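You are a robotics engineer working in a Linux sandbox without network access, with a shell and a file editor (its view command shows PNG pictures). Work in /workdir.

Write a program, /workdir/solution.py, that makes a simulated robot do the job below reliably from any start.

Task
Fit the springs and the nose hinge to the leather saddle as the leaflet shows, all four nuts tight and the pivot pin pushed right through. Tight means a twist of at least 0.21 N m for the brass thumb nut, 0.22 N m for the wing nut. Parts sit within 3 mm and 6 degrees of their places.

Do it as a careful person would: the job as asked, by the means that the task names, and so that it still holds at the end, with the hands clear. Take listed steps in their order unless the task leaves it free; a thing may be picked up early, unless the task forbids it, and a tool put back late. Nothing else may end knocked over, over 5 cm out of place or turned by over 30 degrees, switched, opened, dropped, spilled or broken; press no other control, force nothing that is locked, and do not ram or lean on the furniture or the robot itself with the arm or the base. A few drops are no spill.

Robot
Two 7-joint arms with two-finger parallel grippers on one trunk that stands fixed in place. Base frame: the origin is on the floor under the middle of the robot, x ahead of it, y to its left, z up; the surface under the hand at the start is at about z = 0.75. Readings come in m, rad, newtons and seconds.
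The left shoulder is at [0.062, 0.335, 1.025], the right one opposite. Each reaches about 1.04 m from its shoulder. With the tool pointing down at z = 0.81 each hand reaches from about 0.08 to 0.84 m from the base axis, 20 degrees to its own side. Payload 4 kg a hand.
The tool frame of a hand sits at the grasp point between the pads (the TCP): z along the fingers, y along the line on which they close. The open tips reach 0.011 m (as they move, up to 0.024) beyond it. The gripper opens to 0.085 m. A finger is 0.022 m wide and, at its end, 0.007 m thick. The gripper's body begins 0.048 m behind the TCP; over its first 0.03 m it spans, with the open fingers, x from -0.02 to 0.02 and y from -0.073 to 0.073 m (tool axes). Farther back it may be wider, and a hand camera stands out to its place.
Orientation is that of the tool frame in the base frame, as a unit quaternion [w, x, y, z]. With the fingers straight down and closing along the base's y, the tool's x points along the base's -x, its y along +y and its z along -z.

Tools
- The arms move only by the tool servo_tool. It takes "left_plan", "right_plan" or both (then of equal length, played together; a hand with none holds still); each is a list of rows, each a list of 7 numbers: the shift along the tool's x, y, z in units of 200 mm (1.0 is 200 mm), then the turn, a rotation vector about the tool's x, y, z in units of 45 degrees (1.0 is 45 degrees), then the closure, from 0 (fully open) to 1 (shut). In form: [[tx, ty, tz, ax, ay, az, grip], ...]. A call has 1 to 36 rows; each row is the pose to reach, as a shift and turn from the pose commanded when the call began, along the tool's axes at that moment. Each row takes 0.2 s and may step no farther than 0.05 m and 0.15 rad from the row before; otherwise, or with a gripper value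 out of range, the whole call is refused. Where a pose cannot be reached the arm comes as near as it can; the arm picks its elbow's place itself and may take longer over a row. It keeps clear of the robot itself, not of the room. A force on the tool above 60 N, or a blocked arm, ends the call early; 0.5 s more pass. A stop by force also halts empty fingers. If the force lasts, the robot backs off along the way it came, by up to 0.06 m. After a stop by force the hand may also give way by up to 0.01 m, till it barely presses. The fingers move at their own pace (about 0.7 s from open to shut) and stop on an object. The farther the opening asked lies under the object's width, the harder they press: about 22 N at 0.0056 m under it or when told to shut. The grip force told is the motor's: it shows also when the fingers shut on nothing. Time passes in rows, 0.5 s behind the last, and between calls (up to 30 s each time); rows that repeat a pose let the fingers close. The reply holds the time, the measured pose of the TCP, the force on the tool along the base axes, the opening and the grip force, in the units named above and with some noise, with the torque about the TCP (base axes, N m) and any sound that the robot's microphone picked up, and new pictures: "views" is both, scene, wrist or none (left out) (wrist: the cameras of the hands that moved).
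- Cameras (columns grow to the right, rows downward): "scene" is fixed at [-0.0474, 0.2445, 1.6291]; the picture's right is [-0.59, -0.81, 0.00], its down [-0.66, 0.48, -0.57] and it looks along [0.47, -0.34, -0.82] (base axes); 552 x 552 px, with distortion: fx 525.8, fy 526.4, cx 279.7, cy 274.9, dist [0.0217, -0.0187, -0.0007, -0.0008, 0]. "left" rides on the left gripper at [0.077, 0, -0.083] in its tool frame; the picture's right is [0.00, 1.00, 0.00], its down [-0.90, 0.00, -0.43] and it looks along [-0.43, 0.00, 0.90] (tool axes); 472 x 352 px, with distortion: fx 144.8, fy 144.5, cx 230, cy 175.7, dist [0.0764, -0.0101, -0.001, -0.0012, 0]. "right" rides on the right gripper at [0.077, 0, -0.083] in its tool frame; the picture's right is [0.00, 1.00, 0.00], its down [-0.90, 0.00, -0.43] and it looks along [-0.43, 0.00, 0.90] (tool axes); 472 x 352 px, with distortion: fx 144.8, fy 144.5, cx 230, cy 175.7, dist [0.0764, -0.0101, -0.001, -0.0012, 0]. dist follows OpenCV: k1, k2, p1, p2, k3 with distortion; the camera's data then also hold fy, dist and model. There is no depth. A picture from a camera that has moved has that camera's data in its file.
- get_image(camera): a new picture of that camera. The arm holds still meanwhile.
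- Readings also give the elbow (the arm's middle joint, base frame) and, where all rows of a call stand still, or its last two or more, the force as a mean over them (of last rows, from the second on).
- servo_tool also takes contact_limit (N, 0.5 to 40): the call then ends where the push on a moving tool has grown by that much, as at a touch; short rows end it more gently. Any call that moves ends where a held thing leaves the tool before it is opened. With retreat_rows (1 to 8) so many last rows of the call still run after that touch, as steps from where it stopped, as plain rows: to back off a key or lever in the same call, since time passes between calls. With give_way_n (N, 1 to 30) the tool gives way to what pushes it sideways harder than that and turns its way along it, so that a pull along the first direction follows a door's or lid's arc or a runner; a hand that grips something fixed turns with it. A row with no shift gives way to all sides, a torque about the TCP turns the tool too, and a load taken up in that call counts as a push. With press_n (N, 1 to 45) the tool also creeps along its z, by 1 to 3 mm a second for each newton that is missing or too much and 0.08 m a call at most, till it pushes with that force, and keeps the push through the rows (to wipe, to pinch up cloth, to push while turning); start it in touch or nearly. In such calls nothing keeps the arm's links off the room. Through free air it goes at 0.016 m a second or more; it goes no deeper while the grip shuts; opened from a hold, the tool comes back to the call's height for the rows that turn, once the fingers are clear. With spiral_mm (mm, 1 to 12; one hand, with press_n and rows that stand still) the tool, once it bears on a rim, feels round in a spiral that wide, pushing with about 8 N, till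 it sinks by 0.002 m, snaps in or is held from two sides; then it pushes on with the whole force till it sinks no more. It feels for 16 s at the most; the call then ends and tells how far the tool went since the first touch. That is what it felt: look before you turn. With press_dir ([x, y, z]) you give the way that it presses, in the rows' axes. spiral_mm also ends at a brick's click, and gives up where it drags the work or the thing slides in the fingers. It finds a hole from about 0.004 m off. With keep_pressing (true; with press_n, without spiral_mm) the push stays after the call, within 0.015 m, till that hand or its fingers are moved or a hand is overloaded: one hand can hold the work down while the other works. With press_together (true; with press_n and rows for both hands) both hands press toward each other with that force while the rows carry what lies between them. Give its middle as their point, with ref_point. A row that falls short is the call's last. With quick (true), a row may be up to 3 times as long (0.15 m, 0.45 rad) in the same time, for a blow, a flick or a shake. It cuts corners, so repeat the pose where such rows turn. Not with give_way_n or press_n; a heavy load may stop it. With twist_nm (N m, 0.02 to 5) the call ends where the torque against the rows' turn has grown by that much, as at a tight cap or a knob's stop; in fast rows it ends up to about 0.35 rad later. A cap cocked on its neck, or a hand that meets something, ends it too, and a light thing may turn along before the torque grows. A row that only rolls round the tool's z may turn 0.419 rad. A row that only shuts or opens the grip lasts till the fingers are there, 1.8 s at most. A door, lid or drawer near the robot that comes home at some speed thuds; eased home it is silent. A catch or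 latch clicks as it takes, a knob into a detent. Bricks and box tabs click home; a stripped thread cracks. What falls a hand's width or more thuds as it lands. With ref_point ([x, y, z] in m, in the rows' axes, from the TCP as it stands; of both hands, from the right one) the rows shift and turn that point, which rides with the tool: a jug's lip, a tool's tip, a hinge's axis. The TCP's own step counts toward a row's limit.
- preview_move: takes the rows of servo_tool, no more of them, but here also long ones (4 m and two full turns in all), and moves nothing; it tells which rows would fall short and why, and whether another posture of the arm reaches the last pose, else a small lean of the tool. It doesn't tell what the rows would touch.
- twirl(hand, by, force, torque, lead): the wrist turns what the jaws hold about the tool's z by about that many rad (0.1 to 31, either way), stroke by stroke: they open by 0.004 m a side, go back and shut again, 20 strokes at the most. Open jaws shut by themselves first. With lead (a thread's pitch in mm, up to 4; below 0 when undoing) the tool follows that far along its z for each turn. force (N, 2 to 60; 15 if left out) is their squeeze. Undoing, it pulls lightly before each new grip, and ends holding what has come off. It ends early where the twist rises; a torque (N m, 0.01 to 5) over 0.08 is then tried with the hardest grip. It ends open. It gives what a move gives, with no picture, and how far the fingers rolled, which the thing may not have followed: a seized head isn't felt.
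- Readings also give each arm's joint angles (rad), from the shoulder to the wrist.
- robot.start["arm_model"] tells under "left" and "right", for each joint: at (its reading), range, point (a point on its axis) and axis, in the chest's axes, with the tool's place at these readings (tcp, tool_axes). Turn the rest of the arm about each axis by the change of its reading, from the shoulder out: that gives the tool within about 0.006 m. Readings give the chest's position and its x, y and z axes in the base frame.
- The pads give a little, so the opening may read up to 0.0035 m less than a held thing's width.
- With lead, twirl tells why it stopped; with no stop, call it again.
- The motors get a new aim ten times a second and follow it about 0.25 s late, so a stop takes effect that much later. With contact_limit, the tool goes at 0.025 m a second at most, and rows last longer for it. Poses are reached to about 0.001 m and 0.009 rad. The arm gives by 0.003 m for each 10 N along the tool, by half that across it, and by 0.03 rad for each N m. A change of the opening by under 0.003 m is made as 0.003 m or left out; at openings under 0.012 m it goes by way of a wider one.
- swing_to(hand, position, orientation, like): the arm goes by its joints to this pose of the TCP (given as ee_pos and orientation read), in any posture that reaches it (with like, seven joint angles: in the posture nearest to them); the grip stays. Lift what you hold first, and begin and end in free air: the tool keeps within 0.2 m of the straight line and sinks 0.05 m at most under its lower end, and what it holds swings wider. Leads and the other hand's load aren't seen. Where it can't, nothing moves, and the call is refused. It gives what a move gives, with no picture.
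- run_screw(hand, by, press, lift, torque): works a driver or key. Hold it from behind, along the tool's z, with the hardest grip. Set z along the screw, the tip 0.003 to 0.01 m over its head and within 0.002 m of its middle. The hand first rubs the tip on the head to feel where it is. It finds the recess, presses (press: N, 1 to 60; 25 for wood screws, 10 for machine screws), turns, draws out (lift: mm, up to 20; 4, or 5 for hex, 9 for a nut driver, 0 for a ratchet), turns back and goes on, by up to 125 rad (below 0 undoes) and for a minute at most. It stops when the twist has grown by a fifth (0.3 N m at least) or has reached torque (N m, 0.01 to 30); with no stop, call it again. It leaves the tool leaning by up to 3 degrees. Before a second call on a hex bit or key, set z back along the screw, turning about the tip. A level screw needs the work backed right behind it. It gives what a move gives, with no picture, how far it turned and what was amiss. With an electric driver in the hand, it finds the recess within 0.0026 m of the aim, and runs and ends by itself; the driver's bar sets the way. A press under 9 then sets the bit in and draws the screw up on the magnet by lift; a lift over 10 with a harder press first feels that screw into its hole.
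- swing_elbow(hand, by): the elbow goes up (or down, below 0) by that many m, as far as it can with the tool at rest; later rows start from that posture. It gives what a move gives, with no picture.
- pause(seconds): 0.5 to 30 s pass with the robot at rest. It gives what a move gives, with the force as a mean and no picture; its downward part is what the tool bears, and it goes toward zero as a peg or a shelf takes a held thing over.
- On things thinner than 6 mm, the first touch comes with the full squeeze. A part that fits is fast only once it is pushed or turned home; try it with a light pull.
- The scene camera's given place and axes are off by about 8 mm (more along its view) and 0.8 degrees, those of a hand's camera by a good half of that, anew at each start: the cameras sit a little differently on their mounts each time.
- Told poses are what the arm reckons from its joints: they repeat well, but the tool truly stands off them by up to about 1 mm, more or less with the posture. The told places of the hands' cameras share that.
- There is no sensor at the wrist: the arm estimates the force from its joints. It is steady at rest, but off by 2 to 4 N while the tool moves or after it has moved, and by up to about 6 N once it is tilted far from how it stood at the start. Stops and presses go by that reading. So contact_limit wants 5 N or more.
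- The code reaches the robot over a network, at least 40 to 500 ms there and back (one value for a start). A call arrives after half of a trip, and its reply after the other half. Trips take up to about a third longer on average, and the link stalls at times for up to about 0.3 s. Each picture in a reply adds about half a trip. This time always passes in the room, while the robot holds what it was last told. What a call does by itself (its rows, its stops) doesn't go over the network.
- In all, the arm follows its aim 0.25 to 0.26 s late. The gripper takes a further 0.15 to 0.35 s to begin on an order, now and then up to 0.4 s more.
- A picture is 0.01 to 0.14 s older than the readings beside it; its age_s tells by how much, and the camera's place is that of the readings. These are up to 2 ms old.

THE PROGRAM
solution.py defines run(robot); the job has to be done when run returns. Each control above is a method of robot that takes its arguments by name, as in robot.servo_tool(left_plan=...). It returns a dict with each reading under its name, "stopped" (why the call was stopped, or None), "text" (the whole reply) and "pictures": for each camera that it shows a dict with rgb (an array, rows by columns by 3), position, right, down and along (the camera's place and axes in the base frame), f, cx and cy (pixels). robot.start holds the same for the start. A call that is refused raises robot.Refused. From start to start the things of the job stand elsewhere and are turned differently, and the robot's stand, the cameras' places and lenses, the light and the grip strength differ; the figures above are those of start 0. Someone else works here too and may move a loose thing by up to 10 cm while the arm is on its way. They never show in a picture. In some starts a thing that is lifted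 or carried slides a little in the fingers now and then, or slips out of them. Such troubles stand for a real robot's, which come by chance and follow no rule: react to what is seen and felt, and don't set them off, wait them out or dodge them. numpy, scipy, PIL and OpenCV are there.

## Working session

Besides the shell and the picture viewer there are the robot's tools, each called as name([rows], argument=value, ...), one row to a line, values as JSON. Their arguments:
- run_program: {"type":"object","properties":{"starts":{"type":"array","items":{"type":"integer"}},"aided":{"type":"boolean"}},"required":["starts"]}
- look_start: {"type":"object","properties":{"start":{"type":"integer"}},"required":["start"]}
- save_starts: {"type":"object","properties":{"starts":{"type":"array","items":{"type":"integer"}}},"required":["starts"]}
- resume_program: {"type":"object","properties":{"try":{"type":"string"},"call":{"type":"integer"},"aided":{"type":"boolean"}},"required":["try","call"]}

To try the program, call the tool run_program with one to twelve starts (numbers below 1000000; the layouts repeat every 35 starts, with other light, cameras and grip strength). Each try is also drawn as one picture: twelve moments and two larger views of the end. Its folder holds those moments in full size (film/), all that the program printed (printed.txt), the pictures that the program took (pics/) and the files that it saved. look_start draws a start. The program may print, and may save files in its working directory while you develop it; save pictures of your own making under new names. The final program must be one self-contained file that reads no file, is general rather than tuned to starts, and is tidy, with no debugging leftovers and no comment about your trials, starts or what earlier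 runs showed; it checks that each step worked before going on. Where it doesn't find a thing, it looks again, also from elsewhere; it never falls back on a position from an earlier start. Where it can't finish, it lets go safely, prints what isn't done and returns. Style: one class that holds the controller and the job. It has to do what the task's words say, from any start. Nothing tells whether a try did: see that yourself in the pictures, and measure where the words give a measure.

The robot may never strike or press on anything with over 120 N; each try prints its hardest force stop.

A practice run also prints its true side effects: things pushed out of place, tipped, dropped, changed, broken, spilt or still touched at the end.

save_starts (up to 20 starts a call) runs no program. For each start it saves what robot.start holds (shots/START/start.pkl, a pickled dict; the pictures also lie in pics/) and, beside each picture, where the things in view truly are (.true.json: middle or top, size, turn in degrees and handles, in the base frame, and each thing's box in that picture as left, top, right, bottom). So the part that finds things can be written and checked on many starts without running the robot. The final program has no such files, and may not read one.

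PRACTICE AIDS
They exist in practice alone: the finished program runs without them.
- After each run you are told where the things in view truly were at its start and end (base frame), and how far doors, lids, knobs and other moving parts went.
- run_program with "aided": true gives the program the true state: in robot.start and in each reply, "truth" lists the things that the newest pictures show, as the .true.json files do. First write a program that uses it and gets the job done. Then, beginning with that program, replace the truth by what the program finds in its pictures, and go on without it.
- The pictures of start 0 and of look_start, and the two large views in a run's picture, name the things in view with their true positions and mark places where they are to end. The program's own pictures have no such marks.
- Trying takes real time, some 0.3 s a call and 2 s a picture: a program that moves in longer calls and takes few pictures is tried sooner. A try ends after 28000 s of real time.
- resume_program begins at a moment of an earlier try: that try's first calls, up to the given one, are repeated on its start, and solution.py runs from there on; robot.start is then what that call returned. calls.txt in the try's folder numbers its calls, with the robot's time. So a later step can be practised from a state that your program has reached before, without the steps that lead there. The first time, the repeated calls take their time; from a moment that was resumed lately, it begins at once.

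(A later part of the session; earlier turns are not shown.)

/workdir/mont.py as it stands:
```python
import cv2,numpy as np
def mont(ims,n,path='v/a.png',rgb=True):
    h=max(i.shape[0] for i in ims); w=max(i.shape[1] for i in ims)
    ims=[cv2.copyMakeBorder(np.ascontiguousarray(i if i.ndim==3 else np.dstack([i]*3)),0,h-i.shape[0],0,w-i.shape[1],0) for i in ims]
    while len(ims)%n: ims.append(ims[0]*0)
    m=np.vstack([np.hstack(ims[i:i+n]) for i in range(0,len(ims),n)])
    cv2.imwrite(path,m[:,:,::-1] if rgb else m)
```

```bash
cd /workdir && ls -la . src && wc -l src/*.py tail.py dev.py
```

```text
.:
total 180
drwxr-xr-x  9 agent agent  4096 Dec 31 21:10 .
drwxr-xr-x 22 root  root   4096 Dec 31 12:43 ..
-rw-r--r--  1 agent agent   278 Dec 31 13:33 Ts.pkl
-rw-r--r--  1 agent agent  2064 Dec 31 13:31 ba0.pkl
-rw-r--r--  1 agent agent  2457 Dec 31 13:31 ba0.py
-rwxr-xr-x  1 agent agent   556 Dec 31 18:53 build.sh
drwxr-xr-x  2 agent agent  4096 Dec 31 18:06 cache
-rw-r--r--  1 agent agent  1054 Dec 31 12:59 cam.py
-rw-r--r--  1 agent agent  4765 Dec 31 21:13 dev.py
-rw-r--r--  1 agent agent   706 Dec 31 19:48 ed.py
-rw-r--r--  1 agent agent  1362 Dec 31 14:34 fit2.py
-rw-r--r--  1 agent agent  1294 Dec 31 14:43 fit3.py
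-rw-r--r--  1 agent agent   444 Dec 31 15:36 fit4.py
-rwxr-xr-x  1 agent agent    90 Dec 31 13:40 last.sh
-rwxr-xr-x  1 agent agent   197 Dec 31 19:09 lg.sh
-rw-r--r--  1 agent agent  2569 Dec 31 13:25 lib0.py
-rw-r--r--  1 agent agent  6251 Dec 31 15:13 lib1.py
-rw-r--r--  1 agent agent   426 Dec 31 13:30 mont.py
-rw-r--r--  1 agent agent  2246 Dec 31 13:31 ortho.py
drwxr-xr-x  2 agent agent  4096 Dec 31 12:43 pics
-rw-r--r--  1 agent agent   953 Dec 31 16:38 riv.py
-rw-r--r--  1 agent agent  5792 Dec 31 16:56 rough.pkl
drwxr-xr-x 53 agent agent  4096 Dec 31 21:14 runs
-rw-r--r--  1 agent agent  6740 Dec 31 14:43 shapefit.py
drwxr-xr-x 37 agent agent  4096 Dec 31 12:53 shots
-rwxr-xr-x  1 agent agent   412 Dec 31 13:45 show.sh
-rwxr-xr-x  1 agent agent   337 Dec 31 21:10 sm.sh
-rw-r--r--  1 agent agent   258 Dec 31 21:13 solution.py
drwxr-xr-x  2 agent agent  4096 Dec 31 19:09 src
drwxr-xr-x  3 agent agent  4096 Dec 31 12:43 start0
-rw-r--r--  1 agent agent  1673 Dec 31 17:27 survey0.py
-rw-r--r--  1 agent agent   600 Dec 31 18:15 t1.py
-rw-r--r--  1 agent agent  1003 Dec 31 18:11 t2.py
-rw-r--r--  1 agent agent  2201 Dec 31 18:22 t3.py
-rw-r--r--  1 agent agent  5170 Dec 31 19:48 tail.py
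-rw-r--r--  1 agent agent   888 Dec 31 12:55 truth.py
drwxr-xr-x  2 agent agent  4096 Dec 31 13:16 v

src:
total 108
drwxr-xr-x 2 agent agent  4096 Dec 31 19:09 .
drwxr-xr-x 9 agent agent  4096 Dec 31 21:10 ..
-rw-r--r-- 1 agent agent  8417 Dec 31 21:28 a_geom.py
-rw-r--r-- 1 agent agent  8853 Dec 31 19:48 b_parts.py
-rw-r--r-- 1 agent agent  6975 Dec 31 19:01 c_arm.py
-rw-r--r-- 1 agent agent 25495 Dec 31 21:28 d_vision.py
-rw-r--r-- 1 agent agent 10842 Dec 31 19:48 e_plan.py
-rw-r--r-- 1 agent agent 27425 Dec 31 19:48 f_job.py
  205 src/a_geom.py
  140 src/b_parts.py
  141 src/c_arm.py
  480 src/d_vision.py
  194 src/e_plan.py
  522 src/f_job.py
   71 tail.py
   67 dev.py
 1820 total
```

```bash
cd /workdir && cat src/a_geom.py src/b_parts.py
```

```text
"""Fits the nose hinge and the springs to a leather saddle, in the order of its leaflet.

Parts are found by fitting solid models of them to the pictures of the hand cameras.
Poses are 4 x 4 matrices in metres; drawings of parts are in millimetres, angles in degrees.
"""
import functools
import itertools
from types import SimpleNamespace as Record

import cv2
import numpy as np
from scipy.optimize import least_squares
from scipy.spatial import ConvexHull, cKDTree
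from scipy.spatial.transform import Rotation

MM = 1e-3
TABLE = 0.75
X, Y, Z = np.eye(3)


# ---------------------------------------------------------------- poses

def shift(*offset):
    pose = np.eye(4)
    pose[:3, 3] = np.ravel(offset)
    return pose


def turn(axis, degrees):
    pose = np.eye(4)
    pose[:3, :3] = cv2.Rodrigues(np.asarray(axis, float) * np.radians(degrees))[0]
    return pose


def nudge(step):
    """The pose of a small step: three shifts in mm and a rotation vector in degrees."""
    return shift(np.asarray(step[:3]) * MM) @ turn(step[3:], 1)


def step_between(a, b):
    """The step for which a @ nudge(step) is b."""
    change = inverse(a) @ b
    return np.r_[change[:3, 3] / MM, Rotation.from_matrix(change[:3, :3]).as_rotvec(degrees=True)]


def inverse(pose):
    back = np.eye(4)
    back[:3, :3] = pose[:3, :3].T
    back[:3, 3] = -pose[:3, 3] @ pose[:3, :3]
    return back


def apply(pose, points):
    return np.asarray(points) @ pose[:3, :3].T + pose[:3, 3]


def unit(vectors):
    return vectors / np.maximum(np.linalg.norm(vectors, axis=-1, keepdims=True), 1e-12)


def heading(vector):
    return np.degrees(np.arctan2(vector[1], vector[0]))


def angle_between(a, b):
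    return np.degrees(np.arccos(np.clip(a @ b, -1, 1)))


def wrap(degrees):
    return (degrees + 180) % 360 - 180


# ---------------------------------------------------------------- solid models

def prism(outline, low, high, axis=2):
    """Corners of a convex outline drawn out along an axis."""
    return np.vstack([np.insert(np.array(outline, float), axis, level, axis=1) for level in (low, high)])


def rod(radius, low, high, axis=2, at=(0, 0)):
    angles = np.linspace(0, 2 * np.pi, 32, endpoint=False)
    return prism(radius * np.c_[np.cos(angles), np.sin(angles)] + at, low, high, axis)


def plate(a0, a1, b0, b1, low_chamfer=0, high_chamfer=0):
    """Outline of a rectangle with chamfers at the corners of its sides b0 and b1."""
    c, d = low_chamfer, high_chamfer
    return [(a0, b0 + c), (a0 + c, b0), (a1 - c, b0), (a1, b0 + c),
            (a1, b1 - d), (a1 - d, b1), (a0 + d, b1), (a0, b1 - d)]


def hole(centre, normal, radius):
    """The rim of a round opening in a face, as marks."""
    spokes = [apply(turn(normal, degrees), np.roll(normal, 1)) * radius for degrees in range(0, 360, 18)]
    return [(centre + spoke, np.cross(normal, spoke) * np.pi / 10, normal, 0) for spoke in spokes]


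def bore(radius, low, high, axis=2, at=(0, 0)):
    way, foot = np.eye(3)[axis], np.insert(np.array(at, float), axis, 0)
    return hole(foot + low * way, -way, radius) + hole(foot + high * way, way, radius)


def coil(radius, low, high, pitch, width):
    """The two sides of a wound wire, as marks that show only from the front."""
    heights = np.arange(low, high, pitch / 24)
    spokes = [apply(turn(Z, 360 * height / pitch), X) for height in heights]
    return [(radius * spoke + (height + side * width / 2) * Z, (2 * np.pi * radius * np.cross(Z, spoke) + pitch * Z) / 24,
             spoke, 0.7) for height, spoke in zip(heights, spokes) for side in (1, -1)]


def scattered(hull, spacing):
    """Points spread evenly over the faces of a convex piece."""
    a, b, c = hull.points[hull.simplices].transpose(1, 0, 2)
    areas = np.cumsum(np.linalg.norm(np.cross(b - a, c - a), axis=1) / 2)
    face = np.searchsorted(areas, np.arange(0, areas[-1], spacing ** 2))
    shares = np.outer(np.arange(len(face)), [0.7549, 0.5698]) % 1
    shares = np.where(shares.sum(1, keepdims=True) > 1, 1 - shares, shares)
    return a[face] + shares[:, :1] * (b - a)[face] + shares[:, 1:] * (c - a)[face]


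def solid(pieces, marks=(), spacing=2.0):
    """A body made of convex pieces, with samples of its edges.

    Marks are samples of lines on its faces: a point, a run, a normal and how squarely that has to face the eye.
    """
    hulls = [ConvexHull(np.unique(piece, axis=0)) for piece in pieces]
    planes = [np.unique(hull.equations.round(6), axis=0) for hull in hulls]
    samples = []
    for hull in hulls:
        others = [faces for faces, other in zip(planes, hulls) if other is not hull]
        for i, neighbours in enumerate(hull.neighbors):
            for k, j in enumerate(neighbours):
                near, far = hull.equations[i, :3], hull.equations[j, :3]
                if j < i or near @ far > 0.9999:
                    continue
                a, b = hull.points[np.delete(hull.simplices[i], k)]
                count = max(1, round(np.linalg.norm(b - a) / spacing))
                for point in a + np.outer((np.arange(count) + 0.5) / count, b - a):
                    if all((faces[:, :3] @ point + faces[:, 3]).max() > 0.05 for faces in others):
                        samples.append((point, (b - a) / count, near, far))
    marked = np.arange(len(samples) + len(marks)) >= len(samples)
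    facing = np.r_[np.zeros(len(samples)), [mark[3] for mark in marks]]
    samples += [(point, run, normal, normal) for point, run, normal, _ in marks]
    points, runs, near, far = np.array(samples, float).transpose(1, 0, 2)
    return Record(pieces=[hull.points[hull.vertices] * MM for hull in hulls],
                  planes=[faces * [1, 1, 1, MM] for faces in planes],
                  skin=np.vstack([scattered(hull, 1 + spacing / 2) for hull in hulls]) * MM,
                  points=points * MM, runs=runs * MM, near=near, far=far, facing=facing,
                  sharp=marked | ((near * far).sum(1) < 0.6))


def first_hit(faces, starts, ways):
    """How far rays go before they meet a convex piece; infinite where they miss it."""
    height = starts @ faces[:, :3].T + faces[:, 3] + 0.03 * MM
    rate = ways @ faces[:, :3].T
    crossing = -height / np.where(rate == 0, 1e-12, rate)
    enters = np.maximum(np.where(rate < 0, crossing, 0).max(1), 0)
    return np.where(enters < np.where(rate >= 0, crossing, np.inf).min(1), enters, np.inf)


def visible_edges(body, eye):
    """Indices of the edge samples that are seen from the eye."""
    rays = unit(eye - body.points)
    near, far = (rays * body.near).sum(1) > body.facing, (rays * body.far).sum(1) > body.facing
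    index = np.flatnonzero((near != far) | (near & body.sharp))
    for faces in body.planes:
        index = index[np.isinf(first_hit(faces, body.points[index] + 0.4 * MM * rays[index], rays[index]))]
    return index


# ---------------------------------------------------------------- cameras

def project(view, points):
    """Pixels of points in the base frame; those far outside the field of view land far outside the picture."""
    local = (np.asarray(points) - view.pose[:3, 3]) @ view.pose[:3, :3]
    depth = np.maximum(local[..., 2], 1e-4)
    x, y = np.clip(local[..., 0] / depth, -4, 4), np.clip(local[..., 1] / depth, -4, 4)
    r2 = np.minimum(x * x + y * y, 4.5)
    k1, k2, p1, p2, k3 = view.distortion
    gain = 1 + r2 * (k1 + r2 * (k2 + r2 * k3))
    u = x * gain + 2 * p1 * x * y + p2 * (r2 + 2 * x * x)
    v = y * gain + 2 * p2 * x * y + p1 * (r2 + 2 * y * y)
    return np.stack([u, v], -1) * view.lens.diagonal()[:2] + view.lens[:2, 2]


def sight_lines(view, pixels):
    flat = cv2.undistortPointsIter(np.asarray(pixels, float).reshape(-1, 1, 2), view.lens, view.distortion,
                                   None, None, (cv2.TERM_CRITERIA_COUNT, 20, 0)).reshape(-1, 2)
    return unit(np.c_[flat, np.ones(len(flat))] @ view.pose[:3, :3].T)


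def at_height(view, pixels, z):
    rays, eye = sight_lines(view, pixels), view.pose[:3, 3]
    return eye + rays * (z - eye[2]) / np.minimum(rays[:, 2:], -1e-3)


def in_picture(view, pixels, margin=3):
    return ((pixels > margin) & (pixels < np.array(view.smooth.shape[1::-1]) - 1 - margin)).all(-1)


def sample(image, pixels, method=cv2.INTER_LINEAR):
    """The image's values at a two-dimensional array of pixels."""
    return cv2.remap(image, pixels.astype(np.float32), None, method, borderMode=cv2.BORDER_REPLICATE)


# ---------------------------------------------------------------- the kit

COLOURS = ['iron', 'steel', 'leather', 'red', 'brass', 'wood']


def patch(low, high, first=0, last=0):
    """Points (mm, across and up) at which a pad can bear on a part."""
    across, up = np.meshgrid(np.linspace(first, last, 1 + int(last - first) // 3), np.linspace(low, high, 12))
    return np.c_[across.ravel(), np.zeros(across.size), up.ravel()] * MM


def grip(width, bearing, floor=-99, spins=range(0, 360, 15), frame=np.eye(4), least=None):
    """A way to hold a part: spins are turns about its upright, floor is how low the pads may reach on it.

    Least is given where the part may turn between the pads to that smaller width.
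    """
    return Record(width=width * MM, bearing=bearing, floor=floor * MM, spins=spins, frame=frame,
                  sure=least is None, least=(least or width) * MM)


def kind(name, colour, pieces, marks=(), grips=(), period=0, reversible=False, rests=(), spacing=2.0):
    """A sort of part, drawn as it is fitted, with its origin underneath.

    It looks the same after a turn by period about its upright (0: after any turn).
    Rests are the attitudes other than upright in which it can lie; it is turned over by way of the first.
    """
    body = solid(pieces, marks, spacing)
    corners = np.vstack(body.pieces)
    middle = (corners.min(0) + corners.max(0)) / 2
    return Record(name=name, colour=COLOURS.index(colour), body=body, grips=grips, period=period, reversible=reversible,
                  rests=[np.eye(4), *rests], corners=corners, middle=middle,
                  radius=np.linalg.norm(corners - middle, axis=1).max())


ON_SIDE, ON_EDGE, ON_HEAD = turn(Y, 90), turn(X, 90), turn(Y, 180)
WING = np.array([(6, 1.7), (12, 2.8), (19, 11.3), (19, 17.6), (16.7, 21), (11.3, 20.5), (6, 9.5)])
EAR = plate(-66.3, -40.9, 0, 28, 0, 3)

WASHER = kind('leather washer', 'leather', [rod(13.75, 0, 6)], bore(4.7, 0, 6),
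              [grip(28.1, patch(0, 6))], reversible=True, rests=[turn(Y, 25)])
SPACER = kind('spacer', 'steel', [rod(8.2, 0, 11)], bore(4.7, 0, 11),
              [grip(16.5, patch(0, 11)), grip(11.3, patch(-7, 7, -7, 7), spins=(0, 180), frame=shift(5.5 * MM * Z) @ ON_EDGE)],
              reversible=True, rests=[ON_SIDE])
HINGE = kind('nose hinge', 'iron',
             [prism(plate(-70.2, 73.4, -18.7, 18.7, 4, 4), 0, 4), prism(EAR, 14.6, 18.6, 1), prism(EAR, -18.6, -14.6, 1),
              prism(plate(-70.2, -66.6, -14, 14), 1, 7), prism(plate(-41.2, -38, -14, 14), 1, 7)],
             bore(4.7, 0, 4) + bore(4.7, 0, 4, at=(55.6, 0))
             + bore(4.6, 14.6, 18.6, 1, (-53.6, 16.4)) + bore(4.6, -18.6, -14.6, 1, (-53.6, 16.4)),
             [grip(38, patch(0, 4, x - 9, x + 9), -8, (0, 180)) for x in (-10, 15)], period=360,
             rests=[ON_EDGE, turn(X, -90), turn(Y, 168)])
WING_NUT = kind('wing nut', 'steel', [rod(8.3, 0, 10.2), prism(WING, -1.8, 1.8, 0), prism(WING * [-1, 1], -1.8, 1.8, 0)],
                bore(4, 0, 10.2), [grip(16.5, patch(2, 10), 2, (90, 270)), grip(38, patch(4, 18, -7, 7), 1, (0, 180), least=16)],
                period=180, rests=[turn(Y, pitch) @ turn(Z, roll) for pitch in (90, 55) for roll in (0, 28, -28)] + [turn(Y, 135), ON_HEAD])
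BLOCK = kind('pivot block', 'red',
             [prism(plate(-11.85, 11.85, 0, 23.8, 3.8, 3.8), -13.1, 13.1, 0),
              prism(plate(-11.85, 11.85, 21, 53.8, 0, 4), -3.7, 3.7, 0)],
             bore(4.6, -13.1, 13.1, 0, (0, 12)) + bore(4.6, -3.7, 3.7, 0, (0, 43)),
             [grip(23.9, patch(31, 50, -3, 3), 27, (0, 180)), grip(8, patch(31, 50, -9, 9), 27, (90, 270))],
             period=180, rests=[ON_SIDE, ON_EDGE, turn(Y, 107)])
PIN = kind('pivot pin', 'iron', [np.vstack([rod(3.9, 3, 49), rod(2.7, 0, 3)]), rod(8.3, 48, 67)], [],
           [grip(16.7, patch(49.5, 67), 49.5)], rests=[ON_SIDE])
SPRING = kind('spring', 'steel', [np.vstack([rod(18, 2.5, 65.5), rod(16, 0, 68)])],
              bore(14, 0, 68) + coil(18, 7, 61, 8.8, 3),
              [grip(37.6, patch(42, 62), 15)], reversible=True, rests=[ON_SIDE, turn(Y, 60)])
CUP = kind('spring cup', 'iron', [rod(20.5, 7, 14), rod(11.5, 0, 8)], bore(4.7, 0, 14),
           [grip(41.2, patch(7, 14))], rests=[ON_SIDE, ON_HEAD, turn(Y, 30)])
BAR = kind('cross bar', 'iron',
           [prism(plate(-93.8, 93.8, -13.8, 13.8, 4, 4), 0, 5), prism(plate(-13.8, 13.8, 1, 31.5, 0, 3), -3.9, 3.9, 0)],
           bore(4.8, 0, 5, at=(-75, 0)) + bore(4.8, 0, 5, at=(75, 0)) + bore(4.4, -3.9, 3.9, 0, (0, 20.5)),
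           [grip(8, patch(10, 28, -9, 9), 7, (90, 270))], period=180, rests=[ON_EDGE, turn(Y, 163)])
THUMB_NUT = kind('thumb nut', 'brass', [rod(13.7, 5, 15), rod(8.5, 0, 6)], bore(4, 0, 15),
                 [grip(27.7, patch(5, 15), 3)], rests=[ON_SIDE, ON_HEAD, turn(Y, 40)])

BOARD = kind('board', 'wood', [prism(plate(-140, 140, -110, 110), 0, 10)], period=180, spacing=8)
RAILS = kind('rails', 'wood', [prism(plate(x - 5, x + 5, y - half, y + half), 10, 18)
                               for x, y, half in ((-45, -74, 21), (65, -74, 21), (-75, -9, 23), (5, -9, 23))]
             + [prism(plate(88, 114, y - 5, y + 5), 10, 31) for y in (45, 70)], period=360)
PEG = kind('peg', 'wood', [rod(8, 10, 17), rod(3, 16, 24)])
LEAFLET = kind('leaflet', 'steel', [prism([(0, 0), (154, 266), (154, 0)], -212, 212, 1)], period=360, spacing=8)

# The saddle's origin is on the table under the middle between its long studs; x runs from the nose to the rear.
PLATE_TOP = 46 * MM
RIVETS = np.insert(np.array([
    (-207.9, -20.0), (-197.0, -31.2), (-173.2, -36.6), (-144.1, -42.5), (-111.9, -51.1), (-82.8, -68.5),
    (-58.1, -96.5), (-31.2, -116.8), (0.5, -123.2), (28.2, -116.4), (49.5, -96.6), (62.5, -67.4), (66.5, -29.8),
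    (67.1, 10.0), (65.5, 49.7), (57.1, 83.1), (39.7, 108.1), (15.0, 121.5), (-16.1, 121.9), (-45.4, 108.5),
    (-70.0, 81.1), (-96.8, 58.4), (-128.3, 46.3), (-159.0, 39.1), (-186.8, 34.6), (-204.0, 26.2)]), 2, 46.95, 1) * MM
NOSE_STUDS, NOSE_STUD_TOP = [(-78, 0), (-133.7, 0)], 77.2
LONG_STUDS, LONG_STUD_TOP = [(0, -75), (0, 75)], 147
CLEVIS_X = -187.8
RIM = [(-217, 18), (-200, 37), (-143, 48), (-112, 58), (-87, 73), (-62, 101), (-34, 122), (0, 129), (31, 122), (55, 100),
       (68, 69), (73, 20)]
SADDLE = kind('saddle', 'leather',
              [prism([(x, side * y) for x, y in RIM[a:b] for side in (1, -1)], 0, 46) for a, b in ((0, 4), (3, 5), (4, 12))]
              + [rod(4, 45, NOSE_STUD_TOP, at=stud) for stud in NOSE_STUDS]
              + [rod(radius, 45, top, at=stud) for stud in LONG_STUDS for radius, top in ((4, LONG_STUD_TOP), (21, 49))],
              period=360, spacing=8)

PITCH = 1.25 * MM
FIRST_TURN, ROLL_ROOM = 240, 295
STROKES = {'wing nut': (180, 43 * MM), 'thumb nut': (240, 36 * MM)}


def screwed(pose, degrees):
    """The pose of a nut after it has been turned down its thread."""
    return pose @ turn(Z, -degrees) @ shift(-PITCH * degrees / 360 * Z)


def thing_at(part_kind, pose):
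    """A thing on the table, with what has been learnt while handling it."""
    return Record(kind=part_kind, pose=pose, loose=bool(part_kind.grips) or part_kind is LEAFLET,
                  lost=False, doubted=False, steady=False, tries=0)


def seat(part_kind, where, place, height, length, hold_for, attitude=np.eye(4), twist=0):
    """Where a part belongs. It goes in along its own downward direction over length, and is held for the first hold_for."""
    return Record(kind=part_kind, name=f'{part_kind.name} {where}', pose=shift(np.r_[place, height] * MM) @ attitude,
                  length=length * MM, free_fall=(length - min(hold_for, length)) * MM, twist=twist, filled=False, done=False)


def leaflet_steps():
    """All seats, in the leaflet's order."""
    def on_nose(part_kind, height, hold_for=9, **extra):
        return [seat(part_kind, f'on the {which} nose stud', stud, height, NOSE_STUD_TOP - height, hold_for, **extra)
                for which, stud in zip(('rear', 'front'), NOSE_STUDS)]

    def on_rear(part_kind, height, hold_for=9, **extra):
        return [seat(part_kind, f'on the {which} long stud', stud, height, LONG_STUD_TOP - height, hold_for, **extra)
                for which, stud in zip(('right', 'left'), LONG_STUDS)]

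    return [*on_nose(WASHER, 46.3), *on_nose(SPACER, 52.3),
            seat(HINGE, 'on the nose studs', NOSE_STUDS[1], 63.3, NOSE_STUD_TOP - 63.3, 12),
            *on_nose(WING_NUT, 67.5, 99, twist=0.22),
            seat(BLOCK, 'in the clevis', (CLEVIS_X, 0), 67.5, 24, 23, turn(Z, 90)),
            seat(PIN, 'through the clevis', (CLEVIS_X, 29.3), 80, 48, 99, turn(X, 90)),
            *on_rear(SPRING, 49.3, 99), *on_rear(CUP, 111, 20), *on_rear(WASHER, 125),
            seat(BAR, 'on the long studs', (0, 0), 131, LONG_STUD_TOP - 131, 12, turn(Z, 90)),
            *on_rear(THUMB_NUT, 136.1, 99, twist=0.21)]
```

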